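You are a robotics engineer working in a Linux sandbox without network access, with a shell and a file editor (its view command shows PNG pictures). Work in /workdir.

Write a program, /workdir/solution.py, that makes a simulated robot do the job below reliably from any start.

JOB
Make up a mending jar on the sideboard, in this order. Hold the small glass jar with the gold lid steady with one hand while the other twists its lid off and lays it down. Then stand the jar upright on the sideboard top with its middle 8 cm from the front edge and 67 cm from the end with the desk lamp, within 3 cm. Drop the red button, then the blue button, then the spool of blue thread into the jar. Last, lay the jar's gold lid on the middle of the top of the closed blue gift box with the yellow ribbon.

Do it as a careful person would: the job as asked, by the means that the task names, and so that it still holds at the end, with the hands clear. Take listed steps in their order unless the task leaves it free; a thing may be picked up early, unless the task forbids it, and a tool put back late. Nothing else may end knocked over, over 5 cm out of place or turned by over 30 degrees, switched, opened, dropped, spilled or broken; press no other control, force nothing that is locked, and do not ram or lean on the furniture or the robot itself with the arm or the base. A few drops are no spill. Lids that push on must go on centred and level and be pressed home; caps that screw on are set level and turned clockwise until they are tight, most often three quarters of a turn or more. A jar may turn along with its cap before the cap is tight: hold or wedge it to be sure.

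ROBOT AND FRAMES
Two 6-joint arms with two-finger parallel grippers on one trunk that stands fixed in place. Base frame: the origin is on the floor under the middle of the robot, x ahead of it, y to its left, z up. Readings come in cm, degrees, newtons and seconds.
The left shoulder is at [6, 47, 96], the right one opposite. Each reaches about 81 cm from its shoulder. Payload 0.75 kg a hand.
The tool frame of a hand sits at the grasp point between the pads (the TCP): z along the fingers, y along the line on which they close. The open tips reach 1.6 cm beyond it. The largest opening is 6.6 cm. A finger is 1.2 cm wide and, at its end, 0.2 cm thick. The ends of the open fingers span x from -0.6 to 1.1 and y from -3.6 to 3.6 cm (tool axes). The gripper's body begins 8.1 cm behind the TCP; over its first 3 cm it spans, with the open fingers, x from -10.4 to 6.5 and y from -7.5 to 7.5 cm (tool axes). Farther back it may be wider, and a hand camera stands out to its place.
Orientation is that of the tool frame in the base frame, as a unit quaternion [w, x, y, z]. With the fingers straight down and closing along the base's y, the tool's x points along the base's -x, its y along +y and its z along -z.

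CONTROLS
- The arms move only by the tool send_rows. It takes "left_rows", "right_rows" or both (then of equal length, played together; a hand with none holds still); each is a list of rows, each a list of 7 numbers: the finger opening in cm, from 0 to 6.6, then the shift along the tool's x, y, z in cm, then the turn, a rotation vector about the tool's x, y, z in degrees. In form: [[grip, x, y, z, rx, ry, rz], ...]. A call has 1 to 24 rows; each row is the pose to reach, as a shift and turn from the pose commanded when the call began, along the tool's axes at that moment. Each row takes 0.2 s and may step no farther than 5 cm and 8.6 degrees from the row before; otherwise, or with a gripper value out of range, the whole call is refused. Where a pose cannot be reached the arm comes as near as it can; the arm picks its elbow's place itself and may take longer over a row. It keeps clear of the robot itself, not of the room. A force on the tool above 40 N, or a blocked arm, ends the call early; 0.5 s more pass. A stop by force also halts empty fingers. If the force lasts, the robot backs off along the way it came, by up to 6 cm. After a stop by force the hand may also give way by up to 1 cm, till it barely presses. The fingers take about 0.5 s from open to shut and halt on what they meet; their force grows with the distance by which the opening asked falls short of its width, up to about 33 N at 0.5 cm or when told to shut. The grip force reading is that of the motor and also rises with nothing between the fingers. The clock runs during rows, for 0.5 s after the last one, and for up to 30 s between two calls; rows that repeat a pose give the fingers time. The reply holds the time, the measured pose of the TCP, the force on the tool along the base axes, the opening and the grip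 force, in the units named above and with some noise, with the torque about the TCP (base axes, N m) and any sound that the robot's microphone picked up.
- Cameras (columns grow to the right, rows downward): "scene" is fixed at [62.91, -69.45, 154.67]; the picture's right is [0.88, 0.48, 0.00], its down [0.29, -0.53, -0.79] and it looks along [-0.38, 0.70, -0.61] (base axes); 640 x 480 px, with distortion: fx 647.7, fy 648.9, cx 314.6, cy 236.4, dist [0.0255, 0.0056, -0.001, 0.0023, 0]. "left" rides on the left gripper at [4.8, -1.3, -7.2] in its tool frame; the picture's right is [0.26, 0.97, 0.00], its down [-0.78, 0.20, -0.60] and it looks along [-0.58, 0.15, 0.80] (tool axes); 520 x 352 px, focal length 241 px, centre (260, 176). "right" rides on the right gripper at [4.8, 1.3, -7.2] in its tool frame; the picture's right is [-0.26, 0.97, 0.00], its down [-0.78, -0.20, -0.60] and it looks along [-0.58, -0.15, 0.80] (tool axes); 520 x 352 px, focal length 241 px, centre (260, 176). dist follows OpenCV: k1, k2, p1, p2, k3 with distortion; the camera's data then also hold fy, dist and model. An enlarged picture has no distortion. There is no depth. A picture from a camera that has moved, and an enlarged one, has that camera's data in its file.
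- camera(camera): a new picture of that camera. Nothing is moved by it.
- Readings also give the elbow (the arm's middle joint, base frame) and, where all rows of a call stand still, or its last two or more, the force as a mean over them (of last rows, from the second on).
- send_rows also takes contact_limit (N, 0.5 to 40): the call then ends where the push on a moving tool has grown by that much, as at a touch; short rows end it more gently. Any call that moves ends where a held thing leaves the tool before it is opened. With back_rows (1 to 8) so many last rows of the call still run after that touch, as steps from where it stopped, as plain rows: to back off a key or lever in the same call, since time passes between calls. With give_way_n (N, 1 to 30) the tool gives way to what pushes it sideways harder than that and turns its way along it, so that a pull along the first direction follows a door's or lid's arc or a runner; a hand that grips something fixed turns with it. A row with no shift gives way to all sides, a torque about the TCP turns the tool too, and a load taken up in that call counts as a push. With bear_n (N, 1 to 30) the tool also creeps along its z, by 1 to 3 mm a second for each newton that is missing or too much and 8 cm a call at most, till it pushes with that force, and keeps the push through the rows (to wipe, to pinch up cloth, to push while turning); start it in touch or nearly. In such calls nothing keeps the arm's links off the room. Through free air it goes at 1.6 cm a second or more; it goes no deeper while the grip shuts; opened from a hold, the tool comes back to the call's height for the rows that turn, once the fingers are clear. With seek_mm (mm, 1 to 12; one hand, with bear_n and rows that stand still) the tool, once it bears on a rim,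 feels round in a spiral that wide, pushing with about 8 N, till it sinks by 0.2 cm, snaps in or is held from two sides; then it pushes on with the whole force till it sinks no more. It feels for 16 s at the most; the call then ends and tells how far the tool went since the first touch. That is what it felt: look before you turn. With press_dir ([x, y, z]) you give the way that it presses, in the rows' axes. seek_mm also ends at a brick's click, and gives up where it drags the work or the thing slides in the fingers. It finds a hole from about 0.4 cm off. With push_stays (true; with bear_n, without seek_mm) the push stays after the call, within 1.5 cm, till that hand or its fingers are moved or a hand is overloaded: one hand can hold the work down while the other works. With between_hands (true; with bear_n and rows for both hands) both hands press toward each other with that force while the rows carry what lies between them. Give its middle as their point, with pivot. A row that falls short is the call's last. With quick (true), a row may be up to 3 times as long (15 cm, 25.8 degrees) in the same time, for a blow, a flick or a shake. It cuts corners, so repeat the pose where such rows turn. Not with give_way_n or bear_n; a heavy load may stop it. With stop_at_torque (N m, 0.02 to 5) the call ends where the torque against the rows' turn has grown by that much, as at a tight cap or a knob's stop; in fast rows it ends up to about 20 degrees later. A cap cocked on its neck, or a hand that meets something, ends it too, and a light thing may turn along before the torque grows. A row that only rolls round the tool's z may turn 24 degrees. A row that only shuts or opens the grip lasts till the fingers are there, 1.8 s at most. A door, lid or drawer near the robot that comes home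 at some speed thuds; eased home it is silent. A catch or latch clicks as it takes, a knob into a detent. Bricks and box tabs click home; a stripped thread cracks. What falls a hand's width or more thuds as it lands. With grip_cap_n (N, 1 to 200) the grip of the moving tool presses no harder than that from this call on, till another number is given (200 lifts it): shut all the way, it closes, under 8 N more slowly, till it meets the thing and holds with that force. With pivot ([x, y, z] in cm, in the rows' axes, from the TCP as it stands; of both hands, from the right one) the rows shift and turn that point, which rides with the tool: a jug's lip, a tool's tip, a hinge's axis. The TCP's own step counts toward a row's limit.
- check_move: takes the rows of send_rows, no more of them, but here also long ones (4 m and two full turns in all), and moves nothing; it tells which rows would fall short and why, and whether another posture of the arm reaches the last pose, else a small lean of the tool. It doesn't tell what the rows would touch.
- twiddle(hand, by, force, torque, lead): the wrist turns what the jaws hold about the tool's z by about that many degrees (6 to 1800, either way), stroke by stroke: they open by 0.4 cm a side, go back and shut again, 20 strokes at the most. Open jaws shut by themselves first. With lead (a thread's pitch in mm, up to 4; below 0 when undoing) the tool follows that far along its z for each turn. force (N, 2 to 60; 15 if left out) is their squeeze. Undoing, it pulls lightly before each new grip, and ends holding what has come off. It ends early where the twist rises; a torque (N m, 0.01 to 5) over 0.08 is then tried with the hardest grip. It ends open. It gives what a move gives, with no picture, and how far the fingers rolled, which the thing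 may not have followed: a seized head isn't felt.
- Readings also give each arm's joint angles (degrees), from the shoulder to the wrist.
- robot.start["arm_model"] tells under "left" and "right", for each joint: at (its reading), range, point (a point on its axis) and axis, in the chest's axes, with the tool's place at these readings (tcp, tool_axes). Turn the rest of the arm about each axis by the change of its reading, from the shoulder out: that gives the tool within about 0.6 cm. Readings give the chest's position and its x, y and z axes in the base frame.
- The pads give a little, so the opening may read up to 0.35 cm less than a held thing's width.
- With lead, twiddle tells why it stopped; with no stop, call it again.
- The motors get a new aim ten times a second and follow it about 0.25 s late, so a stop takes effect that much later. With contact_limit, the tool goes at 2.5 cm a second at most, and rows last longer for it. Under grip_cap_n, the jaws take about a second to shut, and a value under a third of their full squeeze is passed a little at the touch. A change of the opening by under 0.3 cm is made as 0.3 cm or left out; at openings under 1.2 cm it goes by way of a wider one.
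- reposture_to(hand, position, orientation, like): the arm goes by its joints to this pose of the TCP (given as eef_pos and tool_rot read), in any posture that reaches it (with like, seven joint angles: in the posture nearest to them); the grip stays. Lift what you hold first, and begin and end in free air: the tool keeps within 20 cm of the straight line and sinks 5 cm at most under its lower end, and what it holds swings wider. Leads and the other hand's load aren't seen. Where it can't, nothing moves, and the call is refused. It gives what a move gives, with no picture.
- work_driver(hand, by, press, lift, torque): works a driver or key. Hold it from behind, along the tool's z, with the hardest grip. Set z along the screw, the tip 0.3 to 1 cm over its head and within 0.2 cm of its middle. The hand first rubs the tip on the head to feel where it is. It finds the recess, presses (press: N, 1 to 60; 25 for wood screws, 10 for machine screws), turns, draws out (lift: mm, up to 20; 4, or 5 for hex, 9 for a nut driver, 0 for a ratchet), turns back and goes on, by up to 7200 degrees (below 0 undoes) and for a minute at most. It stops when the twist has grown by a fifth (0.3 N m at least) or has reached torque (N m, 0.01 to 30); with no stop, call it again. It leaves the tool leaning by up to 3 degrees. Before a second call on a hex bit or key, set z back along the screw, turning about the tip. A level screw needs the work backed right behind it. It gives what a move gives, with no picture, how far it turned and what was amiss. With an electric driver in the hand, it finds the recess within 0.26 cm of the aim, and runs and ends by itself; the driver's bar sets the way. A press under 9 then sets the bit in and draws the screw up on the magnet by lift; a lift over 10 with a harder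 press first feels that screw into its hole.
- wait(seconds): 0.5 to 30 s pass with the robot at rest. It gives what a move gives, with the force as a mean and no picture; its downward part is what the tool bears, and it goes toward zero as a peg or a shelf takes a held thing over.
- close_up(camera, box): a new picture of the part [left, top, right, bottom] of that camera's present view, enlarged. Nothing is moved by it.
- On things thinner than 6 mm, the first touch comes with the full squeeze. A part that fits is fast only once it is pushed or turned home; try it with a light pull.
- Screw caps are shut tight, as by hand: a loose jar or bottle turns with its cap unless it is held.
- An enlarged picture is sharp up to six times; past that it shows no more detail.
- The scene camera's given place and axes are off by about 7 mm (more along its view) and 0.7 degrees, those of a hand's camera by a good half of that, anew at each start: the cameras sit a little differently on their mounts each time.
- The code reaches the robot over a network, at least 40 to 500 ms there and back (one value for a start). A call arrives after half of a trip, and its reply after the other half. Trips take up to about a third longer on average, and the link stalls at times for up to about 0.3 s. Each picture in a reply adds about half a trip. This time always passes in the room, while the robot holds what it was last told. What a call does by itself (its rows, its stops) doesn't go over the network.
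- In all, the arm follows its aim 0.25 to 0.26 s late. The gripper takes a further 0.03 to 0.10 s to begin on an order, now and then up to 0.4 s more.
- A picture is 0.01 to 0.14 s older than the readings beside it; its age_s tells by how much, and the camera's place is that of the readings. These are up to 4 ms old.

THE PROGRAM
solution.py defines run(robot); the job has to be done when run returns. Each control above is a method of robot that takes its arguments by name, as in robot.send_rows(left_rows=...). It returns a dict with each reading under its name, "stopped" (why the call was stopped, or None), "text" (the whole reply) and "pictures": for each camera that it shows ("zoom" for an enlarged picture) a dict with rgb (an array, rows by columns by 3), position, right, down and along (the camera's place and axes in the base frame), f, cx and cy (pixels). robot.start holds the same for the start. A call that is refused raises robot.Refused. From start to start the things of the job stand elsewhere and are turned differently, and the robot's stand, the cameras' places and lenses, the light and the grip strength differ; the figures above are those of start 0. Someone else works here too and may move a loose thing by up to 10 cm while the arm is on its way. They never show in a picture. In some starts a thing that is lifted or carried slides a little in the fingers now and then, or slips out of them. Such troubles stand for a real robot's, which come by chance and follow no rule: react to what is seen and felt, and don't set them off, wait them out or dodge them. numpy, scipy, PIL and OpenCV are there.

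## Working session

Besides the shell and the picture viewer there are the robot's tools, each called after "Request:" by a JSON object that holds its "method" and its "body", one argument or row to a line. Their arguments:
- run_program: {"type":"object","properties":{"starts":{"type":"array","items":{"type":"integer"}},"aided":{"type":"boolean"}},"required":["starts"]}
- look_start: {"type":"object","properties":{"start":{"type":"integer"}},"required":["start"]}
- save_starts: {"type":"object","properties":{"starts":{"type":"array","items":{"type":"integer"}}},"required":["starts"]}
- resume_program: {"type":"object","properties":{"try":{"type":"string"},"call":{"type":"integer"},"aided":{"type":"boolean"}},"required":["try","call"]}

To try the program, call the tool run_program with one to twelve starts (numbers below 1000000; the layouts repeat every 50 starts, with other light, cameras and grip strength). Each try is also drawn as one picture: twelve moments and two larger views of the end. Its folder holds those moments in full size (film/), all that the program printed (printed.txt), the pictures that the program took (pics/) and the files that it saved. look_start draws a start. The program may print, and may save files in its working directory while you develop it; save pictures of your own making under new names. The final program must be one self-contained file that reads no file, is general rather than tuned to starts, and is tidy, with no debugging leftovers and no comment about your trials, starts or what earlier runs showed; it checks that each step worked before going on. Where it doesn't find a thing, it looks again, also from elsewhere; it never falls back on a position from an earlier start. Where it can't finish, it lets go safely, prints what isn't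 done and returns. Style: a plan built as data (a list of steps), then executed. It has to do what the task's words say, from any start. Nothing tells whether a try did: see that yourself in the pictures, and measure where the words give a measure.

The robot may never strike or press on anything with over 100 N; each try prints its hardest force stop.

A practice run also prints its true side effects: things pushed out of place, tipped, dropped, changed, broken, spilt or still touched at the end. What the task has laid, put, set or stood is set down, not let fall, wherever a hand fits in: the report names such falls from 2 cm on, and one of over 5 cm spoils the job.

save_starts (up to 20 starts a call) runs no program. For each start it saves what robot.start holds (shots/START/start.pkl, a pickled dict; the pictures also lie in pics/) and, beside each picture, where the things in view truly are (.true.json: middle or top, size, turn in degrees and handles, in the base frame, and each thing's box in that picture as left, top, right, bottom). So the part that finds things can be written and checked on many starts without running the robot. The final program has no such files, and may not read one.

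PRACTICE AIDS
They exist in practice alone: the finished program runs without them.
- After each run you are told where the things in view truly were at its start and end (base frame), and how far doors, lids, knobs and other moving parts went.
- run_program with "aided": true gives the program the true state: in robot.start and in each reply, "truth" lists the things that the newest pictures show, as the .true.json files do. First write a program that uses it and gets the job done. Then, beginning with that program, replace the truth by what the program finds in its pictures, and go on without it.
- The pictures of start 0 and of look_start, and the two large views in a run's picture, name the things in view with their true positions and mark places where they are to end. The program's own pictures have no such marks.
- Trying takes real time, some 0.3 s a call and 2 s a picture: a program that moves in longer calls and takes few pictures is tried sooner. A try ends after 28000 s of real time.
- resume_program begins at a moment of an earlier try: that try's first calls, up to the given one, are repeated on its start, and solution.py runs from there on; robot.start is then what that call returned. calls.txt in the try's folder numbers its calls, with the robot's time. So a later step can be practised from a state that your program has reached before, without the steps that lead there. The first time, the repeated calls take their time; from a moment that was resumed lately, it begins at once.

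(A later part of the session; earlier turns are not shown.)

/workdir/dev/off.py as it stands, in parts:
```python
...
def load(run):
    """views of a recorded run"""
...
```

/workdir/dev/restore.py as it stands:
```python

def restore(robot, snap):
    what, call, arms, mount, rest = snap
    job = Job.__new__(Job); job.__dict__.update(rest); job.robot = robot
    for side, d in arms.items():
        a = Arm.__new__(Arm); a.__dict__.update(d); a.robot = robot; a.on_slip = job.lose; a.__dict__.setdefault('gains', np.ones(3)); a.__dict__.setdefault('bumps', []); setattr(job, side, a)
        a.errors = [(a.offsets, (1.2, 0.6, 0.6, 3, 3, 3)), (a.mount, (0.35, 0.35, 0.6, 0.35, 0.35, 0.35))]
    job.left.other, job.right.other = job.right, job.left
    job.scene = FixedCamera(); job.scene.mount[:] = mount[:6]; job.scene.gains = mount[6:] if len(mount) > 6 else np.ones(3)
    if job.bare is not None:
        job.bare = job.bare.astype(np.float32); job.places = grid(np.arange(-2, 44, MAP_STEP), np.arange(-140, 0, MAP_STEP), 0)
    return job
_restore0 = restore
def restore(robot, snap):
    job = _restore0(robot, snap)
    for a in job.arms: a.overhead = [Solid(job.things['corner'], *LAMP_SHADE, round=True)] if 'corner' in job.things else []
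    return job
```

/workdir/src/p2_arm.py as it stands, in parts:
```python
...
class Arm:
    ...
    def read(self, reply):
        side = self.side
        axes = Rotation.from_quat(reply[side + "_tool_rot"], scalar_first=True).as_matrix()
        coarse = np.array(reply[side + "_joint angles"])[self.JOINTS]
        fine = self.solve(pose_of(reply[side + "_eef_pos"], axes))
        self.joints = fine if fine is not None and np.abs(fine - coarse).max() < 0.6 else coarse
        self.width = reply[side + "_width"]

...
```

```bash
cd /workdir; cat src/p7_hands.py
```

```text
# ---------------------------------------------------------------- keeping track of things

BUTTONS = ("red button", "blue button")
SMALL_THINGS = (*BUTTONS, "spool")
SURE, UNSURE = 0.5, 0.25  # shares of an outline that have to be found


def upright(pose):
    return pose[2, 2] > 0.95


def rests(name):
    """The poses in which a thing can come to rest, each with the height of what it rests on."""
    radius, height = CYLINDERS.get(name, (np.inf, 0))
    poses = [(np.eye(4), TOP_Z + level) for level in (0, CASH_H, GIFT_H, BOW_H)]
    if height > radius:
        lying = pose_of((-SHAPES[name].middle[2], 0, radius), about_y(90))
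        poses += [(pose_of(axes=about_z(yaw)) @ lying, level)
                  for yaw in range(0, 360, 15) for level in (TOP_Z, TOP_Z + GIFT_H)]
    return poses


def right_way_round(views, jar):
    """The pose of a lying closed jar, end for end if the dark gap under its lid is on the other side."""
    band = np.concatenate([ring(LID_R, COLLAR_Z + rise) for rise in (0.3, 0.45)])

    def light(pose):
        total = 0.0
        for view in views:
            camera = carry(inverse(pose), view.pose[:3, 3])
            facing = band[band[:, :2] @ camera[:2] > 0.6 * LID_R * norm(camera[:2])]
            total += sample(view.smooth[..., 0], view.project(carry(pose, facing))).mean()
        D('   light', round(total, 2))
        return total

    return min(jar, jar @ pose_of(2 * SHAPES["closed jar"].middle, about_y(180)), key=light)


class Watch(Workplace):
    """Knowing where things are, and finding them again."""

    def holder(self, name):
        return next((arm for arm in self.arms if arm.holds == name), None)

    @property
    def free_arms(self):
        return [arm for arm in self.arms if not arm.holds]

    def where(self, name):
        """The pose of a thing, held or not; one that got lost is looked for first."""
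        arm = self.holder(name)
        if arm:
            return arm.pose @ arm.held_at
        if name in self.astray:
            self.hunt(name)
        return self.things[name]

    def refit(self, views, name, pose):
        """A thing's pose fitted to its outline from a pose close by, and how well it fits."""
        rise = 0.4 if self.holder(name) else 0.2 * (pose[2, 3] > TOP_Z + BOW_H - 1)
        swing = 10 * (name == "gift box" or not upright(pose))
        return fit(views, SHAPES[name], pose, (0.6, 0.6, rise, 0, 0, swing), 0.7, self.hiders(name))

    def spot(self, view, name):
        """A thing's pose in a picture, at its known place or wherever it has been moved nearby."""
        known = self.where(name)
        pose, support = self.refit([view], name, known)
        if support < SURE and not self.holder(name):
            place, score = search([view], SHAPES[name], known[:3, 3], 13, self.hiders(name), known[:3, :3])
            if score > 0.55:
                found = self.refit([view], name, pose_of(place, known[:3, :3]))
                pose, support = found if found[1] > support + 0.1 else (pose, support)
        return pose, support

    def observe(self, view, name):
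        """The pose of a thing that has to show in this picture."""
        holder, (pose, support) = self.holder(name), self.spot(view, name)
        D('spot', name, pose[:3, 3], pose[:3, 3] - self.where(name)[:3, 3], round(support, 2), TRUTH(name))
        in_sight = sample(view.clear(), silhouette(view, SHAPES[name].parts, pose)[1]).mean()
        if support < UNSURE * np.clip(1.4 * in_sight, 0.5, 1):
            if not holder:
                self.lose(name, pose[:3, 3])
            raise Trouble(f"the {name} is not where it was")
        if not holder:
            self.things[name] = pose
        elif gap(pose, self.where(name))[0] > 1.2:
            holder.held_at = inverse(holder.pose) @ pose
        return pose

    def notice_moves(self, *views):
        """Take in which things these pictures, or the scene camera, show at new places; returns them."""
        views, moves = (*views, self.look(self.scene)), []
        for name in [name for name in self.things if name in SHAPES and name != "cash box"]:
            pose, support = max((self.spot(view, name) for view in views), key=lambda each: each[1])
            if support > SURE and gap(pose, self.things[name])[0] > 1.3:
                D('MOVED', name, pose[:3, 3], self.things[name][:3, 3], TRUTH(name))
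                self.things[name] = pose
                moves.append(name)
        return moves

    def check_grasp(self, view):
        """See how the held thing sits in the fingers; it may have slid or tipped."""
        arm, shape = view.owner, SHAPES[view.owner.holds]
        leeway = (0.5, 0.1, 0.4, 0, 8.0 * (shape.height > 1), 0)
        sinking = np.arange(0.7, 0.55 * shape.height, 0.7)[:, None] * view.tool[2, :3] * [-1, 0, -1]
        slides = [(0, 0, 0), (0.6, 0, 0), (-0.6, 0, 0), (0, 0, -0.5), *sinking]
        pose, support = fit([view], shape, view.tool @ arm.held_at, leeway, 0.2, frame=view.tool)
        for slid in slides:
            found = fit([view], shape, view.tool @ shifted(arm.held_at, slid), leeway, 0.7, frame=view.tool)
            pose, support = found if found[1] > support + 0.08 else (pose, support)
            if support > SURE:
                break
        D('grasp', arm.holds, (inverse(view.tool) @ pose)[:3, 3] - arm.held_at[:3, 3], gap(pose, view.tool @ arm.held_at)[1].round(1), round(support, 2), pose[:3, 3], TRUTH(arm.holds))
        if support > UNSURE:
            arm.held_at = inverse(view.tool) @ pose

    def clings(self, view, name):
        """Whether a thing that was just let go shows at the fingers rather than where it was put."""
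        shape, put, held = SHAPES[name], self.things[name], view.tool @ view.owner.held_at
        stayed, came = (fit([view], shape, guess, (0.6, 0.6, 0.4, 0, 0, 0), 0.8) for guess in (put, held))
        pose, support = came if came[1] > stayed[1] + 0.1 else stayed
        D('clings', name, round(stayed[1], 2), round(came[1], 2), gap(pose, put)[0].round(2), gap(pose, held)[0].round(2))
        return support > SURE and gap(pose, held)[0] < gap(pose, put)[0]

    def glances(self, place):
        """Pictures of a place from one side after another, by the free hands."""
        for arm in sorted(self.free_arms, key=lambda arm: norm(place - arm.shoulder)):
            arm.grip = OPEN
            if not arm.other.holds:
                self.park(arm.other)
            for swing, lean, roll in ((0, 0, 0), (35, 20, 0), (-40, 10, 60)):
                with suppress(Trouble):
                    yield self.view_of(arm, place, arm.sign * swing, lean, arm.sign * roll, TOP_Z + 26)

    def hunt(self, name):
        """Find a thing that has fallen or been moved, whichever way up it is."""
        last = np.r_[self.astray[name][:2], TOP_Z]
        for arm in self.free_arms:
            self.park(arm)
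        overview = self.look(self.scene)
        for aside in (0, -22, 22):
            place, views = last + (0, aside, 0), [overview]
            glances = self.glances(place)
            while more := list(islice(glances, 3)):
                views += more
                pose = self.recognise(views, name, place)
                if pose is not None:
                    self.things[name] = pose
                    del self.astray[name]
                    self.notice_moves(*views[1:])
                    box, support = self.refit(views, "gift box", self.things["gift box"])
                    if support > SURE:  # a fall may have jolted it
                        self.things["gift box"] = box
                    return
        raise Trouble(f"the {name} is nowhere to be seen")

    def recognise(self, views, name, middle):
        """The pose of a thing at rest near a place, on the top or on another thing; None if none shows."""
        shape, hiders, solids = SHAPES[name], self.hiders(name), self.standing()
        if shape.colour == "goldish" and "gift box" in self.things:
            hiders.append(carry(self.things["gift box"], block(*BOW)))
        guesses = []
        for rest, level in rests(name):
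            axes, foot = rest[:3, :3], rest[:3, 3]
            place, score = search(views, shape, np.r_[middle[:2], level] + foot, 24, hiders, axes)
            under = np.r_[(place + axes[:, 2] * shape.height / 2)[:2], level]
            if level == TOP_Z or abs(min(solid.distance(under) for solid in solids)) < 1:
                guesses.append((score, pose_of(place, axes)))

        def rated(pose):
            return [trace(view, shape, pose, 0.1, hiders).support(pose) for view in views], pose

        likely = sorted(guesses, key=lambda each: -each[0])[:6]
        supports, pose = max((rated(self.refit(views, name, guess)[0]) for _, guess in likely),
                             key=lambda each: sum(each[0]))
        D('  level', name, pose[:3, 3], pose[:3, 2], np.array(supports))
        centre = pose_of(carry(pose, shape.middle))
        leaning = rated(fit(views, shape, pose, (1, 1, 1, 25, 25, 25), 1.0, hiders, centre)[0])
        D('  leaning', name, leaning[1][:3, 3], leaning[1][:3, 2], np.array(leaning[0]))
        if sum(leaning[0]) > sum(supports) + 0.3:
            supports, pose = leaning
        if name == "closed jar" and not upright(pose):
            pose = right_way_round(views, pose)
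        D('recognise', name, pose[:3, 3], pose[:3, 2], np.array(supports), TRUTH(name))
        return pose if sum(supports) > 0.9 and max(supports) > SURE else None


# ---------------------------------------------------------------- handling things

@dataclass
class Grip:
    """How a thing is taken: between which heights over its foot, and how the hand may stand."""
    low: float
    high: float
    width: float
    openings: tuple
    leans: tuple = tuple(range(-56, 57, 4))

    def poses(self, thing, lean, step):
        """Tool poses all round a thing, `step` degrees apart, with the pads' middle on its axis."""
        axes = pointing(0, lean)
        pad = PAD @ axes.T
        lowest = pad[:, 2].min()
        x, y, _ = pad[pad[:, 2] < lowest + self.high - self.low].mean(0)
        tool = pose_of((-x, -y, self.low - lowest), axes)
        return [spun(thing, heading) @ tool for heading in range(0, 360, step)]


PAD = np.array([(TIP_X + side * (TIP_HALF + 0.28 * depth), 0, TIP_Z - depth)
                for depth in np.linspace(0, 2.2, 23) for side in np.linspace(-1, 1, 9)])
BUTTON_GRIP = Grip(0.0, BUTTON_H, 2 * BUTTON_R, (4.4, 3.6))
GRIPS = {"red button": BUTTON_GRIP, "blue button": BUTTON_GRIP,
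         "spool": Grip(2.9, SPOOL_H, 2 * SPOOL_R, (4.4, 3.6)),
         "lid": Grip(0.3, LID_H, 2 * LID_R, (OPEN, 6.0)),
         "jar": Grip(2.8, 4.2, 2 * JAR_R, (OPEN,)),
         "closed jar": Grip(2.8, 4.2, 2 * JAR_R, (OPEN,))}
STEADYING_GRIP = Grip(1.6, 4.2, 2 * JAR_R, (OPEN,), leans=(-85,))
ENOUGH_ROOM, TIGHT, LEAST_ROOM = 1.6, 0.4, 0.1
AWKWARD = 1.4  # a cost above which an easier way is looked for
FAR_LOOK, NEAR_LOOK = 7.0, 2.5


@dataclass
class Stance:
    """A pose of a hand at a thing, and the direction in which the hand comes and goes."""
    arm: Arm
    pose: np.ndarray
    openings: tuple  # of the fingers, open and on the thing
    room: float = 0.0
    cost: float = 0.0
    way_out: np.ndarray = None

    @property
    def merit(self):
        return min(self.room, ENOUGH_ROOM) - 2 * max(TIGHT - self.room, 0) - self.cost

    def out(self, distance):
        return shifted(self.pose, distance * self.way_out)


def room_of(stance):
    return stance.room if stance else -np.inf


def stances_at(arm, options, openings, solids, near=None, least_room=LEAST_ROOM):
    """Those of the (pose, cost) options that the hand reaches and has room at."""
    tips = finger_slices(openings[0])[:, 0].reshape(-1, 3)
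    options = [(pose, cost + arm.strain(pose, near)) for pose, cost in options]
    options = [(pose, cost) for pose, cost in options
               if cost < np.inf and carry(pose, tips)[:, 2].min() > TOP_Z - 0.3]
    rooms = clearance([pose for pose, _ in options], hand_points(arm, *openings), solids) if options else []
    return [Stance(arm, pose, openings, room, cost)
            for (pose, cost), room in zip(options, rooms) if room > least_room]


def best_stance(stances, solids):
    """The best of these stances, given its best way out; None if none has a free one."""
    best = None
    for stance in sorted(stances, key=lambda each: -each.merit)[:150]:
        if best and best.merit >= stance.merit:
            break
        points, back = hand_points(stance.arm, stance.openings[0]), -stance.pose[:3, 2]
        ways = [(0, back), (0.05, UP), (0.02, back + UP), (0.15, back * [2.5, 2.5, 1])]
        sideways = back[2] < 0.3  # such a hand has another one over it when it lets go
        for cost, way in ways[:1] if sideways and stance.arm.holds else ways:
            option = replace(stance, way_out=way / norm(way), cost=stance.cost + cost)
            poses = [option.out(distance) for distance in (0.7, 1.5, 2.5, 4, 5.5, FAR_LOOK)]
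            option.room = min(stance.room, clearance(poses, points, solids).min())
            if (option.room > LEAST_ROOM and (best is None or option.merit > best.merit)
                    and stance.arm.strain(poses[-1]) < np.inf):
                best = option
    return best


def levelled(arm, goal):
    """The tool pose that has the held thing upright at a goal, turned as it is now."""
    axes = (arm.pose @ arm.held_at)[:3, :3]
    return pose_of(goal[:3, 3], turn(np.degrees(np.cross(axes[:, 2], UP))) @ axes) @ inverse(arm.held_at)


class Hands(Watch):
    """Picking things up and putting them down. Goals are (pose of the thing, cost) pairs."""

    slack = 0.0  # how closely a hand may brush past things where nothing else gets at one

    def obstacles(self, name):
        """What a hand at a thing has to keep clear of; idle hands are got out of the way."""
        solids = [replace(solid, low=np.add(solid.low, self.slack), high=np.add(solid.high, -self.slack))
                  for solid in self.standing(but=name)]
        for arm in self.arms:
            if arm.holds not in (None, name):
                solids += hand_solids(arm) + load_solids(arm, arm.pose)
        return solids

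    def plan_grasp(self, name, goals, arms, start=None, grip=None, foreseen=()):
        """The best stance from which to take a thing and bring it to one of the goals, or None."""
        start, grip = self.where(name) if start is None else start, grip or GRIPS[name]
        there, giver = [*self.obstacles(name), *foreseen], self.holder(name)
        here = there + (hand_solids(giver) if giver else [])
        stances = []
        for arm, lean in product(arms, grip.leans):
            options = [(pose, cost) for goal, cost in goals for pose in grip.poses(goal, lean, 20)]
            ends = stances_at(arm, options, grip.openings[-1:], there)
            if ends:
                end = max(ends, key=lambda each: each.merit)
                onward = ENOUGH_ROOM - end.merit + 0.004 * abs(lean)
                for narrower, opening in enumerate(grip.openings):
                    options = [(pose, onward + 0.2 * narrower) for pose in grip.poses(start, lean, 5)]
                    stances += stances_at(arm, options, (opening, grip.width), here, arm.posture(end.pose))
        return best_stance(stances, here)

    def plan_release(self, arm, goals, opening):
        """The best stance that has the held thing at one of the goals, or None."""
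        solids, tool = self.obstacles(arm.holds), inverse(arm.held_at)
        options = [(spun(goal, yaw) @ tool, cost) for goal, cost in goals for yaw in range(0, 360, 10)]
        return best_stance(stances_at(arm, options, (opening,), solids, arm.true_joints), solids)

    def free_spots(self, name, keep_off, spacing=1.0):
        """Goals on the bare top with room for a thing, away from a point, the best first."""
        places = self.places[::4, ::4].reshape(-1, 3)
        room = cv2.distanceTransform((self.bare > 0.5).astype(np.uint8), cv2.DIST_L2, 5) * MAP_STEP
        room = np.minimum(room[::4, ::4].ravel(), np.minimum(places[:, 0], TOP_DEPTH - places[:, 0]) - 1.5)
        places = carry(self.things["corner"], places)
        for solid in self.standing(but=name):
            room = np.minimum(room, solid.distance(places + 0.2 * UP))
        room = np.minimum(room, norm((places - keep_off)[:, :2]) - JAR_R - 2) - CYLINDERS[name][0]
        costs = 0.3 * np.maximum(3 - room, 0) + 0.02 * norm(places - self.where(name)[:3, 3])
        free, spots = room > 0.8, []
        for k in np.argsort(costs):
            if free[k]:
                spots.append((pose_of(places[k]), costs[k]))
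                free &= norm(places - places[k]) > spacing
        return spots

    def plan_touch(self, name, shift=0 * UP):
        """The best stance with the shut fingertips on a button that they are to shift, or None."""
        behind = -0.4 * shift / max(norm(shift), 1)  # the tips may slip
        solids, top = self.obstacles(name), self.where(name)[:3, 3] + BUTTON_H * UP + behind
        tips, chance = finger_slices(0)[:, 0].reshape(-1, 3), np.random.default_rng(0)

        def onto_button(pose):
            corners = carry(pose, tips)
            lowest = corners[corners[:, 2] < corners[:, 2].min() + 0.1]
            return shifted(pose, top - lowest.mean(0))

        poses = [pose_of(top, pointing(*posture))
                 for posture in product(range(0, 360, 12), range(5, 60, 10), range(0, 360, 20))]
        for spread in (1, 0.6, 0.3, 0.3, 0):
            poses, stances = [onto_button(pose) for pose in poses], []
            for arm in self.free_arms:
                options = [(pose, 0.3 * arm.strain(shifted(pose, shift))) for pose in poses]
                stances += stances_at(arm, options, (0,), solids, least_room=-3)
            poses = [moved(stance.pose, spread * change * np.array([0.4, 0.4, 0, 7, 7, 7]))
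                     for stance in sorted(stances, key=lambda each: -each.merit)[:20]
                     for change in [0, *chance.normal(size=(24, 6))]]
        return best_stance(stances, solids)

    def can_slide(self, name, shift):
        """Whether a button has room all along a shift."""
        way = self.where(name)[:3, 3] + np.linspace(0.2, 1, 9)[:, None] * shift + BUTTON_H * UP
        return all(solid.distance(way).min() > BUTTON_R + 0.2 for solid in self.obstacles(name))

    def can_drag(self, stance, name, shift):
        """Whether the hand on a button has room all along a shift, and a way off at its end."""
        poses = [shifted(stance.pose, share * shift) for share in np.linspace(0.2, 1, 9)]
        room = clearance(poses, hand_points(stance.arm, 0), self.obstacles(name)).min()
        return room > min(stance.room, 1) - 0.2 and self.way_off(stance.arm, poses[-1], name) is not None

    def way_off(self, arm, pose, name):
        """The direction in which the shut fingers can leave a button from a pose, or None."""
        solids = self.obstacles(name)
        stance = best_stance(stances_at(arm, [(pose, 0)], (0,), solids), solids)
        return stance and stance.way_out

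    def drag(self, stance, name, shift):
        """Slide a button over the top under the shut fingertips."""
        arm, seen = stance.arm, self.close_in(stance, name)
        arm.touch_down(stance.pose)
        arm.wipe(shift)
        self.things[name] = shifted(seen, (arm.pose - stance.pose)[:3, 3] * [1, 1, 0])
        way_out = self.way_off(arm, arm.pose, name)
        self.let_go(arm, 0, stance.way_out if way_out is None else way_out)
        self.observe(self.look(arm), name)

    def close_in(self, stance, name):
        """Bring the hand close to a thing, moving the stance to where its camera sees the thing."""
        arm, planned = stance.arm, self.where(name)
        if not arm.other.holds:
            self.park(arm.other)
        arm.grip = stance.openings[0]
        self.travel(arm, stance.out(FAR_LOOK))
        seen = planned
        for distance in (FAR_LOOK, NEAR_LOOK):
            arm.settle(stance.out(distance), within=0.12 * distance)
            view = self.look(arm)
            try:
                before, seen = seen, self.observe(view, name)
                if gap(seen, planned)[0] > 1.5:
                    raise Trouble(f"the {name} has been moved")
                if distance == FAR_LOOK and (moves := self.notice_moves(view)):
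                    raise Trouble(f"the {moves[0]} has been moved")
            except Trouble:
                arm.move(stance.out(FAR_LOOK))
                raise
            stance.pose = seen @ inverse(before) @ stance.pose
        return seen

    def pick(self, stance, name):
        """Take a thing from where it stands, or from the other hand; returns the hand that has it."""
        if stance is None:
            self.slack = min(self.slack + 0.25, 0.5)
            raise Trouble(f"no hand can get at the {name}")
        D('pick', name, stance and (stance.arm.side, stance.pose[:3, 3], np.degrees(np.arccos(-stance.pose[2, 2])).round(), stance.openings[0], round(stance.room, 1), round(stance.cost, 2), stance.way_out))
        arm, giver, seen = stance.arm, self.holder(name), self.close_in(stance, name)
        if name in BUTTONS:
            arm.touch_down(stance.pose)
        else:
            arm.settle(stance.pose, 0.7)
        held_at = inverse(arm.pose) @ seen
        held_at[1, 3] = 0
        width = arm.set_grip(0)
        D('width', width, arm.pose[:3, 3] - stance.pose[:3, 3])
        if not -0.6 < width - stance.openings[-1] < 0.3:
            self.let_go(arm, stance.openings[0], stance.way_out)
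            raise Trouble(f"the fingers have missed the {name}")
        self.things.pop(name, None)
        arm.holds, arm.held_at, arm.held_width, self.slack = name, held_at, width, 0.0
        if giver:
            self.let_go(giver, OPEN, -giver.pose[:3, 2])
            self.park(giver)
        else:
            self.lift(arm, stance.pose)
        self.check_grasp(self.look(arm))
        return arm

    def let_go(self, arm, opening, way_out):
        """Open the fingers and draw the hand away, twisting it free of a thing that clings."""
        name, arm.holds = arm.holds, None
        arm.set_grip(opening)
        start = arm.pose
        for twist in (12, 24, 24, 24):
            arm.move(shifted(start, 2 * way_out), 0.7)
            if name not in self.things or not self.clings(self.look(arm), name):
                break
            for angle in (0, twist, -twist, 0):
                arm.move(moved(start, (0, 0, 0, 0, 0, angle), self.things[name]), 0.7)
        arm.move(arm.drawn_in(shifted(start, FAR_LOOK * way_out), 58))

    def hover(self, arm, goals, opening, height):
        """Bring the held thing over the best of the goals; returns the stance and that goal's pose."""
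        stance = self.plan_release(arm, goals, opening)
        D('release', arm.holds, stance and (stance.pose[:3, 3], round(stance.room, 1), round(stance.cost, 2), stance.way_out))
        if stance is None:
            raise Trouble(f"the {arm.side} hand cannot bring the {arm.holds} where it has to go")
        if not arm.other.holds:
            self.park(arm.other)
        self.travel(arm, shifted(stance.pose, height * UP))
        arm.settle(shifted(stance.pose, height * UP), within=0.4)
        return stance, stance.pose @ arm.held_at

    def set_down(self, arm, goals):
        """Set the held thing down at the best of the goals."""
        name = arm.holds
        opening = min(GRIPS[name].width + 1.2, OPEN)
        stance, goal = self.hover(arm, goals, opening, 2.0)
        view = self.look(arm)
        self.check_grasp(view)
        if moves := self.notice_moves(view):
            raise Trouble(f"the {moves[0]} has been moved")
        arm.touch_down(levelled(arm, goal))
        self.things[name] = pose_of(np.r_[self.where(name)[:2, 3], goal[2, 3]])
        self.let_go(arm, opening, stance.way_out)
        self.observe(self.look(arm), name)
```

```bash
cd /workdir; cat src/p8_plan.py
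```

```text
# ---------------------------------------------------------------- the job

JAR_FROM_FRONT, JAR_FROM_END, JAR_TOLERANCE = 8.0, 67.0, 3.0
STROKE, THREAD_RISE = 290, 0.5  # one twist of the wrist, and how far the lid rises in it


class Job(Hands):
    """The steps of the job. Each may be begun again after a trouble."""

    lid_is_loose = False

    @property
    def jar_spot(self):
        return carry(self.things["corner"], (JAR_FROM_FRONT, -JAR_FROM_END, 0))

    @property
    def bow(self):
        return shifted(self.where("gift box"), BOW_H * UP)

    def twisting_pose(self, jar):
        """The right hand's pose on the lid of a closed jar, at the start of a stroke."""
        tilt = turn(np.degrees(np.cross(UP, jar[:3, 2])))
        axes = tilt @ pointing(self.right.heading_to(jar[:3, 3]), 0, STROKE / 2)
        return pose_of(carry(jar, UP * (CLOSED_JAR_H - LID_H + 0.25 + TIP_Z)), axes)

    def stations(self):
        """Places low over the top at which the right hand can twist the lid, with their costs."""
        corner, options = self.things["corner"], []
        for depth in (6, 9, 12):
            for height in (11, 13, 15):
                for along in np.arange(0, 40, 2.0):
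                    jar = corner @ pose_of((depth, -JAR_FROM_END - along, height))
                    if self.right.stretch(backed(self.twisting_pose(jar), 5)) < 56.5:
                        options.append((jar, 0.03 * along + 0.05 * height - 0.06 * depth))
                        break
        return options

    def survey(self):
        """Calibrate both arms and find the sideboard's corner and all that stands on the top."""
        views, middle = self.look_round()
        self.find_things(views, middle)
        self.map_top(views)
        for name in list(self.astray):
            self.hunt(name)

    def stands_at(self, name, place, tolerance):
        """Whether a thing stands upright on its own at a place."""
        pose = self.where(name)
        return not self.holder(name) and upright(pose) and norm(pose[:3, 3] - place) < tolerance

    def over_jar(self, name, jar):
        """The goal from which a thing is let into a jar."""
        return [(shifted(jar, UP * (JAR_H + 1.6 - GRIPS[name].low)), 0)]

    def plan_ahead(self, name, goals, arms, start=None):
        """The best stance from which to take a thing while the jar stands on its spot, or None."""
        jar = [] if "jar" in name else solids_of("jar", pose_of(self.jar_spot))
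        return self.plan_grasp(name, goals, arms, start, foreseen=jar)

    def free_small_things(self):
        """Move those of the small things that the jar would shut in once it stands on its spot."""
        for arm in self.arms:
            if arm.holds:
                self.put_aside(arm.holds)
        for name in SMALL_THINGS:
            goals = self.over_jar(name, pose_of(self.jar_spot))
            later = room_of(self.plan_ahead(name, goals, self.arms))
            D('ahead', name, round(later, 2))
            if later < 1.5 * TIGHT and room_of(self.plan_grasp(name, goals, self.arms)) > later + TIGHT:
                self.relay(name, goals, self.arms, np.inf)

    def fetch(self, name, goals, arms=None):
        """Get a thing into a hand that can take it to a goal, by way of a handier spot if need be."""
        holder = self.holder(name)
        if holder in (arms or self.arms):
            if self.plan_release(holder, goals, GRIPS[name].openings[-1]):
                return holder
            self.put_aside(name)
        arms = arms or self.free_arms
        for moves_left in range(6, -1, -1):
            stance = self.plan_grasp(name, goals, arms)
            room, cost = room_of(stance), stance.cost if stance else np.inf
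            if not moves_left or not (
                    name in BUTTONS and room < TIGHT and self.slide_clear(name, goals, room)
                    or name in self.things and cost > AWKWARD and self.relay(name, goals, arms, cost)):
                break
        return self.pick(stance, name)

    def handy_spots(self, name, goals, arms, spots):
        """Those of the spots from which one of these hands easily takes a thing to a goal."""
        for spot in spots:
            onward = self.plan_ahead(name, goals, arms, spot)
            if room_of(onward) > 2 * TIGHT and onward.cost < AWKWARD:
                yield spot

    def slide_clear(self, name, goals, room):
        """Drag a button out of a place that leaves the open fingers only that much room."""
        stance, start = self.plan_touch(name), self.where(name)[:3, 3]
        D('touch plan', stance and (stance.arm.side, stance.pose[:3, 2], stance.room, stance.cost), room)
        if room_of(stance) <= room + TIGHT:
            return False
        spots = [spot for spot, _ in self.free_spots(name, self.jar_spot, 2)]
        shifts = sorted((spot[:3, 3] - start for spot in spots), key=norm)[:60]
        shifts = sorted((shift for shift in shifts if self.can_slide(name, shift)),
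                        key=lambda shift: not self.can_drag(stance, name, shift))[:35]
        spots = self.handy_spots(name, goals, self.free_arms, (pose_of(start + shift) for shift in shifts))
        for spot in islice(spots, 8):
            shift = spot[:3, 3] - start
            touches = filter(None, (self.plan_touch(name, shift), stance))
            for share, touch in product((1, 0.7, 0.45, 0.25), touches):
                if self.can_drag(touch, name, share * shift):
                    self.drag(touch, name, share * shift)
                    return True
        return False

    def relay(self, name, goals, arms, direct_cost):
        """Move a thing to a spot from which one of these hands can take it to a goal."""
        start = self.where(name)[:3, 3]
        spots = [spot for spot, _ in self.free_spots(name, self.jar_spot, 3)
                 if any(arm.covers(spot[:3, 3]) for arm in arms)
                 and any(arm.covers(spot[:3, 3]) and arm.covers(start) for arm in self.free_arms)]
        spots.sort(key=lambda spot: max(norm(spot[:3, 3] - arm.shoulder) for arm in self.arms))
        for spot in self.handy_spots(name, goals, arms, spots[:15]):
            stance = self.plan_grasp(name, [(spot, 0)], self.free_arms)
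            if stance and stance.cost < direct_cost - 0.3:
                self.set_down(self.pick(stance, name), [(spot, 0)])
                return True
        return False

    def jar_sits_well(self):
        """Whether the left hand has the closed jar by its body, squarely and clear of the lid."""
        hand = inverse(self.left.held_at)
        return self.left.holds == "closed jar" and hand[2, 3] < 3.5 and abs(hand[2, 2] + 0.1) < 0.22

    def hold_jar(self):
        """Take the closed jar from the side and hold it where the other hand gets at its lid."""
        name, stations, left = "closed jar", self.stations(), self.left

        def steadying():
            return None if left.holds else self.plan_grasp(name, stations, [left], grip=STEADYING_GRIP)

        if not self.jar_sits_well():
            if self.right.holds:
                self.put_aside(name)
            if not (steadying() or self.stands_at(name, self.bow[:3, 3], 2.5)):
                self.set_down(self.fetch(name, [(self.bow, 0)], [left]), [(self.bow, 0)])
            if not steadying():
                self.hover(self.fetch(name, stations, [self.right]), stations, OPEN, 0)
            self.pick(steadying(), name)
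        if self.jar_sits_well():
            self.hover(left, stations, OPEN, 0)
            self.check_grasp(self.look(left))
        if not self.jar_sits_well():
            raise Trouble("the jar has slid in the fingers")

    def twist_lid_off(self):
        left, right = self.left, self.right
        if self.holder("jar") or "jar" in self.things or "jar" in self.astray:
            return
        if not self.jar_sits_well():
            self.hold_jar()
        jar = self.where("closed jar")
        stance = Stance(right, self.twisting_pose(jar), (OPEN,), way_out=jar[:3, 2])
        jar = self.close_in(stance, "closed jar")
        try:
            right.settle(stance.pose, 0.7)
            lid_at = inverse(right.pose) @ jar @ pose_of(UP * (CLOSED_JAR_H - LID_H))
            width = right.set_grip(0)
            if abs(width - 2 * LID_R) > 0.4:
                raise Trouble("the fingers have missed the lid")
            if not self.lid_is_loose:
                right.roll(-STROKE, THREAD_RISE)
            self.try_lid()
        except Trouble:
            self.let_go(right, OPEN, stance.way_out)
            raise
        left.holds = "jar"
        right.holds, right.held_at, right.held_width = "lid", lid_at, width
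        right.settle(backed(right.pose, 2), within=0.5)
        self.check_grasp(self.look(right))

    def try_lid(self):
        """Pull lightly at the lid and feel whether the jar stays behind."""
        start, jar = self.right.pose, self.left.pose
        self.right.move(backed(start, 1.8), 0.3)
        D('apart', (self.right.pose - start)[2, 3], (self.left.pose - jar)[2, 3])
        self.lid_is_loose = (self.right.pose - start)[2, 3] - (self.left.pose - jar)[2, 3] > 0.8
        if not self.lid_is_loose:
            self.right.move(start, 0.5)
            raise Trouble("the lid is still on")

    def spare_spots(self, name, arms):
        """Goals on the top within reach of one of these hands, clear of where the jar is to stand."""
        return [(spot, cost) for spot, cost in self.free_spots(name, self.jar_spot, 1.5)
                if any(arm.covers(spot[:3, 3]) for arm in arms)][:60]

    def put_aside(self, name):
        arm = self.holder(name) or self.fetch(name, self.spare_spots(name, self.free_arms)[:6])
        self.set_down(arm, self.spare_spots(name, [arm]))

    def lay_lid_down(self):
        left, right = self.left, self.right
        self.twist_lid_off()
        if right.holds:
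            stance = self.plan_release(right, self.spare_spots("lid", [right]), OPEN)
            if left.holds and (stance is None or stance.room < 2 * TIGHT):
                right.move(right.drawn_in(shifted(right.pose, 3 * UP), 57.5))
                asides = [(pose_of(self.jar_spot + (0, 2, z)), 0.05 * z) for z in range(11, 24, 2)]
                self.hover(left, asides, OPEN, 0)
            self.put_aside("lid")
        self.where("lid")

    def stand_jar(self):
        spot = self.jar_spot
        if self.stands_at("jar", spot, JAR_TOLERANCE - 0.8):
            return
        loose = [name for name in (*SMALL_THINGS, "lid") if name in self.things]
        for name in loose:
            if norm((self.things[name][:3, 3] - spot)[:2]) < JAR_R + CYLINDERS[name][0] + 0.3:
                self.put_aside(name)
        others = [solid for name in loose for solid in solids_of(name, self.things[name])]
        places = [spot, *(spot + ring(1.0, 0, 6))]
        rooms = [min([3.0] + [solid.distance(place) - JAR_R for solid in others]) for place in places]
        goals = [(pose_of(place), 0.4 * norm(place - spot) - 0.5 * room)
                 for place, room in zip(places, rooms) if room > 0.2]
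        self.set_down(self.fetch("jar", goals, [self.right] if self.left.holds else None), goals)
        if not self.stands_at("jar", spot, JAR_TOLERANCE - 0.8):
            raise Trouble("the jar is not on its spot")

    def shows_in_jar(self, view, name):
        """Whether a picture shows a thing's colour where it would lie in the jar."""
        heights, least = ((3.5, 5.0), 0.06) if name == "spool" else ((0.7, 1.5), 0.015)  # it may be on edge
        points = np.concatenate([ring(radius, z) for radius in np.arange(0.3, 2.2, 0.3) for z in heights])
        pixels = view.project(carry(self.observe(view, "jar"), points))
        share = sample(view.colours[SHAPES[name].marks[0][0]], pixels).mean()
        D('in jar', name, round(share, 3))
        return share > least

    def lies_in_jar(self, name, *views):
        """Whether a thing shows in the jar, in these pictures or in others taken from above."""
        views = chain(views, islice(self.glances(self.where("jar")[:3, 3]), 3))
        return any(self.shows_in_jar(view, name) for view in views)

    def drop_in_jar(self, name):
        if name not in self.astray or not self.lies_in_jar(name):
            arm = self.release_over_jar(name)
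            if not self.lies_in_jar(name, self.look(arm)):
                raise Trouble(f"the {name} does not show in the jar")
        self.stand_jar()
        del self.astray[name]

    def release_over_jar(self, name):
        """Hold a thing in the jar's mouth, as low as the fingers go, and let it go."""
        grip, before = GRIPS[name], self.where("jar")
        goals = self.over_jar(name, before)
        arm = self.fetch(name, goals)
        stance, _ = self.hover(arm, goals, grip.openings[-1], grip.low)
        view = self.look(arm)
        self.check_grasp(view)
        jar = self.observe(view, "jar")
        if gap(jar, before)[0] > 1.5:
            raise Trouble("the jar has been moved")
        target = levelled(arm, shifted(jar, UP * JAR_H))
        tips = carry(target, finger_slices(arm.width)[:, 0])[..., 2].min()
        arm.settle(shifted(target, 0.8 * UP), 0.7)
        arm.settle(shifted(target, UP * (jar[2, 3] + JAR_H + 0.4 - tips)), 0.7)
        self.lose(name, jar[:3, 3])
        self.let_go(arm, grip.openings[-1] + 0.4, stance.way_out)
        return arm

    def lay_lid_on_box(self):
        goal = self.bow
        if not self.stands_at("lid", goal[:3, 3], 1.2):
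            self.set_down(self.fetch("lid", [(goal, 0)]), [(goal, 0)])
        if not self.stands_at("lid", goal[:3, 3], 1.2):
            raise Trouble("the lid is not on the middle of the box")

    def withdraw(self):
        """Draw the hands clear; what has been moved from its place meanwhile is put back."""
        self.stand_jar()
        self.lay_lid_on_box()
        for arm in self.arms:
            self.park(arm)
        if moves := self.notice_moves():
            raise Trouble(f"the {moves[0]} has been moved")

    def take_stock(self):
        """After a trouble, see what the hands hold and how; a lid may have fallen back onto its jar."""
        for arm in self.arms:
            if arm.holds:
                view = self.look(arm)
                if arm.holds == "jar" and "lid" in self.astray:
                    top = carry(self.where("jar"), ring(1.5, CLOSED_JAR_H))
                    if sample(view.colours["gold or glare"], view.project(top)).mean() > 0.7:
                        arm.holds = "closed jar"
                        del self.astray["lid"]
                self.check_grasp(view)

    def give_up(self):
        """Set down what the hands still hold and draw them clear."""
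        for arm in (self.right, self.left) * 2:
            with suppress(Trouble, self.robot.Refused):
                if arm.holds:
                    box = self.where("gift box")
                    beside_bow = [(box @ pose_of((x, y, GIFT_H)), 3) for x, y in product((-4, 4), repeat=2)]
                    self.set_down(arm, self.spare_spots(arm.holds, [arm]) + beside_bow)
            with suppress(Trouble, self.robot.Refused):
                if not arm.holds:
                    self.park(arm)


PLAN = [
    ("survey the sideboard", Job.survey, ()),
    ("see that the small things can be got at", Job.free_small_things, ()),
    ("hold the jar steady", Job.hold_jar, ()),
    ("twist its lid off", Job.twist_lid_off, ()),
    ("lay the lid down", Job.lay_lid_down, ()),
    ("stand the jar on its spot", Job.stand_jar, ()),
    ("drop the red button into the jar", Job.drop_in_jar, ("red button",)),
    ("drop the blue button into the jar", Job.drop_in_jar, ("blue button",)),
    ("drop the spool into the jar", Job.drop_in_jar, ("spool",)),
    ("lay the lid on the gift box", Job.lay_lid_on_box, ()),
    ("draw the hands clear", Job.withdraw, ()),
]
ATTEMPTS = 7


def execute(job, plan):
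    for done, (what, step, arguments) in enumerate(plan):
        for attempt in range(ATTEMPTS):
            try:
                D('==', what, SNAP(job, what))
                if attempt:
                    job.take_stock()
                step(job, *arguments)
                break
            except (Trouble, job.robot.Refused) as trouble:
                print(f"{what}: {trouble}")
                D('TROUBLE', trouble, len(job.robot.log))
        else:
            job.give_up()
            print("Not done:", "; ".join(what for what, _, _ in plan[done:]))
            return


def run(robot):
    execute(Job(robot), PLAN)
```

```bash
cd /workdir; ls runs | grep '^050'; for r in 050_start264 050_start114 050_start463; do echo == $r; grep -n -E "wiped|TROUBLE|touch plan|touch " runs/$r/dbg.txt | cut -c1-200 | head -30; done; cat dev/u14.py
```

```text
050_start114
050_start250
050_start251
050_start255
050_start256
050_start260
050_start261
050_start264
050_start463
== 050_start264
67:   touch 0.35 [ 0.11  0.13 -0.08]
87:   touch 0.35 [-0.04  0.01 -0.05]
91:touch plan ('left', array([-0.22, -0.76, -0.62]), np.float64(0.4511777343785326), np.float64(0.8039028300176327)) -inf
101:   touch 0.35 [-0.06 -0.25 -0.06]
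102:wiped [ 0.5   0.88 -0.08] [ 1.98 10.85  0.  ]
103:wiped [ 1.08  5.   -0.12] [ 1.98 10.85  0.  ]
104:wiped [ 1.88  8.73 -0.16] [ 1.98 10.85  0.  ]
105:TROUBLE the left hand has fallen short 151
107:touch plan ('left', array([-0.21, -0.75, -0.63]), np.float64(0.5477309015033649), np.float64(0.8056813332971478)) -inf
109:TROUBLE the left hand has fallen short 152
111:touch plan ('left', array([-0.21, -0.75, -0.63]), np.float64(0.5477309015033649), np.float64(0.8056813332971478)) -inf
115:TROUBLE the red button is not where it was 157
152:   touch 0.35 [0.01 0.06 0.03]
177:   touch 0.35 [ 0.12  0.12 -0.02]
242:   touch 0.35 [0.09 0.06 0.06]
272:   touch 0.35 [ 0.14 -0.07 -0.04]
== 050_start114
66:   touch 0.35 [ 0.08  0.03 -0.08]
87:   touch 0.35 [ 0.06  0.23 -0.07]
91:touch plan ('left', array([-0.21, -0.76, -0.61]), np.float64(0.46688396119222375), np.float64(0.7983026764430042)) -inf
100:   touch 0.35 [ 0.09 -0.09 -0.17]
101:   touch 0.75 [ 0.11 -0.18 -0.23]
102:wiped [ 0.02  1.5  -0.08] [-0.12 10.64  0.  ]
103:wiped [ 0.09  5.66 -0.1 ] [-0.12 10.64  0.  ]
104:wiped [ 0.    9.44 -0.13] [-0.12 10.64  0.  ]
106:TROUBLE the left hand was stopped on its way 151
108:touch plan ('left', array([-0.24, -0.71, -0.66]), np.float64(0.680933426024521), np.float64(1.1469025613093629)) -inf
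112:TROUBLE the red button has been moved 158
125:   touch 0.35 [ 0.1   0.02 -0.  ]
147:   touch 0.35 [0.15 0.16 0.03]
201:   touch 0.35 [0.12 0.14 0.02]
224:   touch 0.35 [-0.06 -0.03 -0.28]
225:   touch 0.75 [-0.02 -0.05 -0.4 ]
== 050_start463
66:   touch 0.35 [ 0.   -0.05  0.07]
84:   touch 0.35 [ 0.09  0.13 -0.02]
88:touch plan ('left', array([-0.24, -0.63, -0.74]), np.float64(1.6319363877033088), np.float64(0.9806097443351773)) -inf
97:   touch 0.35 [ 0.06 -0.1  -0.13]
98:   touch 0.75 [ 0.12 -0.22 -0.28]
99:wiped [ 0.77  0.42 -0.08] [3.63 5.71 0.  ]
100:wiped [ 3.08  3.98 -0.11] [3.63 5.71 0.  ]
102:TROUBLE the left hand was stopped on its way 147
104:touch plan ('left', array([-0.14, -0.75, -0.65]), np.float64(0.9155652794009106), np.float64(0.37663607739463917)) -inf
109:TROUBLE the red button is not where it was 155
138:   touch 0.35 [ 0.09 -0.12  0.26]
167:   touch 0.35 [ 0.13  0.17 -0.03]
227:   touch 0.35 [0.02 0.05 0.07]
# per-call headroom, force and lamp place: u14.py RUN first last
exec(open('/workdir/dev/off.py').read())
d='/workdir/runs/'+sys.argv[1];job=job_at(sys.argv[1]);st,log=pickle.load(open(d+'/rec.pkl','rb'));a=job.left
for i,(n,kw,r) in enumerate(log):
    if 'left_eef_pos' in r: a.read(r)
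    if int(sys.argv[2])<=i+1<=int(sys.argv[3]):
        lamp=[t['centre'][:2] for t in r.get('truth') or [] if t['name']=='desk lamp']
        print(i+1,n[:6],len(kw.get('left_rows',[])),a.pose[:3,3],a.true_joints[:3].round(),'st',round(a.stretch(a.pose),1),'H',round(a.headroom(a.true_joints),1),r.get('left_force'),lamp,'STOP' if r.get('stopped') else '')
```

```bash
cd /workdir; cat > dev/u16.py <<'EOF'
# reply texts of calls: u16.py RUN first last
exec(open('/workdir/dev/off.py').read())
d='/workdir/runs/'+sys.argv[1];st,log=pickle.load(open(d+'/rec.pkl','rb'))
for i,(n,kw,r) in enumerate(log):
    if int(sys.argv[2])<=i+1<=int(sys.argv[3]):
        t=[l for l in r['text'].splitlines() if not l.startswith(('right_','chest','left_tool','left_ft','left_elbow','left_grip','left_width','truth'))]
        print(i+1,n,len(kw.get('left_rows',[])),r.get('stopped'),' | '.join(t)[:520])
EOF
python3 dev/u14.py 050_start264 143 153; python3 dev/u16.py 050_start264 150 152; python3 dev/u14.py 050_start114 143 153; python3 dev/u16.py 050_start114 149 151; python3 dev/u14.py 050_start463 140 149;  python3 dev/u16.py 050_start463 145 147
```

```text
143 camera 0 [56.29 11.44 83.24] [21. 63. 43.] st 58.3 H 5.5 None [] 
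144 send_r 4 [55.91  9.65 82.24] [22. 65. 41.] st 58.5 H 6.4 [-27.2, 11.5, 5.4] [] 
145 send_r 1 [55.84  9.58 82.21] [22. 65. 41.] st 58.5 H 6.5 [12.5, -5.2, -3.4] [] 
146 send_r 3 [55.75  9.33 81.63] [23. 66. 41.] st 58.6 H 6.6 [-27.5, 10.6, 7.1] [] 
147 send_r 1 [55.79  9.28 81.63] [23. 66. 40.] st 58.7 H 6.7 [-29.7, 11.9, 5.4] [] 
148 send_r 8 [56.3  10.16 81.55] [21. 67. 41.] st 58.6 H 6.1 [25.8, -12.4, 2.0] [] 
149 send_r 9 [56.88 14.29 81.51] [17. 64. 47.] st 57.7 H 4.0 [22.8, -11.2, 8.7] [] 
150 send_r 8 [57.68 18.01 81.47] [14. 63. 48.] st 57.5 H 2.2 [-0.4, -7.7, 18.0] [] 
151 send_r 3 [57.91 19.45 81.45] [12. 63. 48.] st 57.4 H 1.5 [10.2, -11.2, 27.1] [] 
152 send_r 4 [56.8  17.71 81.24] [15. 62. 48.] st 57.5 H 3.0 [-8.9, 5.1, 4.1] [] 
153 send_r 3 [57.28 14.53 84.89] [18. 62. 41.] st 58.5 H 4.1 [-3.9, 0.2, -7.9] [] 
150 send_rows 8 None time_s: 279.2 | left_eef_pos: [58.2, 18.79, 82.81] | left_force: [-0.4, -7.7, 18.0] | left_joint angles: [12.1, 62.3, 0.0, 48.9, 58.1, 79.5, 24.7] | left joints allow a turn about the tool's z of: [200.0, -150.0]
151 send_rows 3 None time_s: 280.6 | left_eef_pos: [58.42, 20.23, 82.8] | left_force: [10.2, -11.2, 27.1] | left_joint angles: [10.5, 62.3, 0.0, 49.1, 58.0, 80.8, 23.2] | left joints allow a turn about the tool's z of: [190.0, -150.0]
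152 send_rows 4 None time_s: 290.4 | left_eef_pos: [57.23, 18.4, 82.51] | left_force: [-8.9, 5.1, 4.1] | left_joint angles: [13.8, 61.2, 0.0, 48.7, 52.4, 79.9, 32.1] | left joints allow a turn about the tool's z of: [200.0, -140.0]
143 send_r 3 [55.85  9.31 82.25] [22. 66. 40.] st 58.7 H 6.5 [-28.4, 12.2, 5.2] [] 
144 send_r 4 [55.85  9.19 81.49] [22. 67. 40.] st 58.7 H 6.6 [-7.1, 4.1, 4.8] [] 
145 send_r 2 [55.87  9.1  81.44] [22. 67. 40.] st 58.8 H 6.7 [-26.9, 9.7, 8.6] [] 
146 send_r 1 [55.88  9.07 81.46] [22. 67. 40.] st 58.7 H 6.6 [-4.6, 2.7, 4.9] [] 
147 send_r 9 [55.9  10.57 81.37] [21. 65. 45.] st 58.0 H 5.7 [24.9, -12.3, 2.8] [] 
148 send_r 8 [55.97 14.73 81.35] [17. 62. 52.] st 56.8 H 3.7 [19.4, -11.3, 9.8] [] 
149 send_r 8 [55.88 18.51 81.32] [13. 59. 58.] st 55.6 H 2.1 [19.1, -11.5, 19.2] [] 
150 send_r 1 [55.9  18.87 81.35] [13. 59. 58.] st 55.6 H 1.9 [-3.6, 0.1, 1.2] [] STOP
151 send_r 1 [55.9  18.99 81.33] [13. 58. 59.] st 55.4 H 2.0 [19.4, -9.3, 16.3] [] 
152 send_r 24 [ 53.75  16.   100.  ] [18. 42. 50.] st 57.2 H 3.8 [9.5, -3.5, -4.1] [] 
153 send_r 24 [ 53.82  21.2  100.35] [13. 41. 50.] st 57.2 H 1.5 [-3.9, -1.3, -7.3] [[50.1, 54.0]] 
149 send_rows 8 None time_s: 275.7 | left_eef_pos: [56.49, 19.19, 82.78] | left_force: [19.1, -11.5, 19.2] | left_joint angles: [11.7, 58.1, 0.0, 58.8, 61.1, 77.1, 13.8] | left joints allow a turn about the tool's z of: [180.0, -160.0]
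150 send_rows 1 stopped in row 1 (left hand): the force on the tool passed its limit at 40 N (the readings are from after the stop); the commanded pose is now the measured one time_s: 277.0 | left_eef_pos: [56.51, 19.55, 82.81] | left_force: [-3.6, 0.1, 1.2] | left_joint angles: [11.2, 58.2, 0.0, 58.8, 61.3, 77.7, 13.8] | left joints allow a turn about the tool's z of: [180.0, -160.0] | stops so far: 1, the hardest at 40 N | stopped in row 1 (left hand): the force on the tool passed its limit at 40 N (the readings are from after the stop); the commanded pose is now the measured one
151 send_rows 1 None time_s: 277.9 | left_eef_pos: [56.49, 19.66, 82.78] | left_force: [19.4, -9.3, 16.3] | left_joint angles: [11.3, 57.6, 0.0, 59.5, 60.4, 77.0, 13.6] | left joints allow a turn about the tool's z of: [180.0, -160.0] | stops so far: 1, the hardest at 40 N
140 send_r 3 [50.73  5.29 82.6 ] [31. 59. 48.] st 57.5 H 3.4 [-22.5, 14.3, 3.2] [] 
141 send_r 3 [50.82  5.08 81.97] [31. 60. 48.] st 57.5 H 3.5 [0.6, 1.0, 5.0] [] 
142 send_r 3 [50.88  4.96 81.81] [31. 60. 49.] st 57.4 H 3.4 [18.5, -7.4, 10.2] [] 
143 send_r 1 [50.88  4.93 81.82] [31. 60. 49.] st 57.4 H 3.4 [18.1, -7.7, 7.7] [] 
144 send_r 8 [51.65  5.35 81.75] [30. 61. 48.] st 57.5 H 3.0 [-15.4, 3.9, 13.2] [] 
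145 send_r 8 [53.97  8.91 81.71] [25. 62. 45.] st 58.0 H 1.2 [-22.9, 2.9, 19.8] [] 
146 send_r 2 [54.57  9.78 81.82] [24. 63. 44.] st 58.1 H 0.8 [-1.5, 1.6, 1.5] [] STOP
147 send_r 1 [54.64  9.77 81.7 ] [24. 62. 45.] st 58.0 H 0.8 [17.1, -8.2, 20.1] [] 
148 send_r 24 [ 48.74   8.69 100.26] [29. 39. 52.] st 56.8 H 2.2 [-0.6, 0.7, 1.4] [] 
149 send_r 24 [ 50.33   7.36 100.53] [29. 40. 51.] st 56.9 H 2.1 [-8.8, 4.1, -0.5] [] 
145 send_rows 8 None time_s: 296.6 | left_eef_pos: [54.5, 8.67, 82.32] | left_force: [-22.9, 2.9, 19.8] | left_joint angles: [25.0, 61.7, 0.0, 45.4, 48.4, 71.8, -158.9] | left joints allow a turn about the tool's z of: [10.0, -330.0]
146 send_rows 2 stopped in row 2 (left hand): the force on the tool passed its limit at 40 N (the readings are from after the stop); the commanded pose is now the measured one time_s: 298.2 | left_eef_pos: [55.1, 9.54, 82.43] | left_force: [-1.5, 1.6, 1.5] | left_joint angles: [24.0, 62.3, 0.0, 44.0, 48.2, 73.2, -159.3] | left joints allow a turn about the tool's z of: [10.0, -330.0] | stops so far: 1, the hardest at 40 N | stopped in row 2 (left hand): the force on the tool passed its limit at 40 N (the readings are from after the stop); the commanded pose is now the measured one
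147 send_rows 1 None time_s: 299.4 | left_eef_pos: [55.18, 9.53, 82.31] | left_force: [17.1, -8.2, 20.1] | left_joint angles: [24.1, 61.9, 0.0, 44.8, 48.1, 72.2, -159.2] | left joints allow a turn about the tool's z of: [10.0, -330.0] | stops so far: 1, the hardest at 40 N
```

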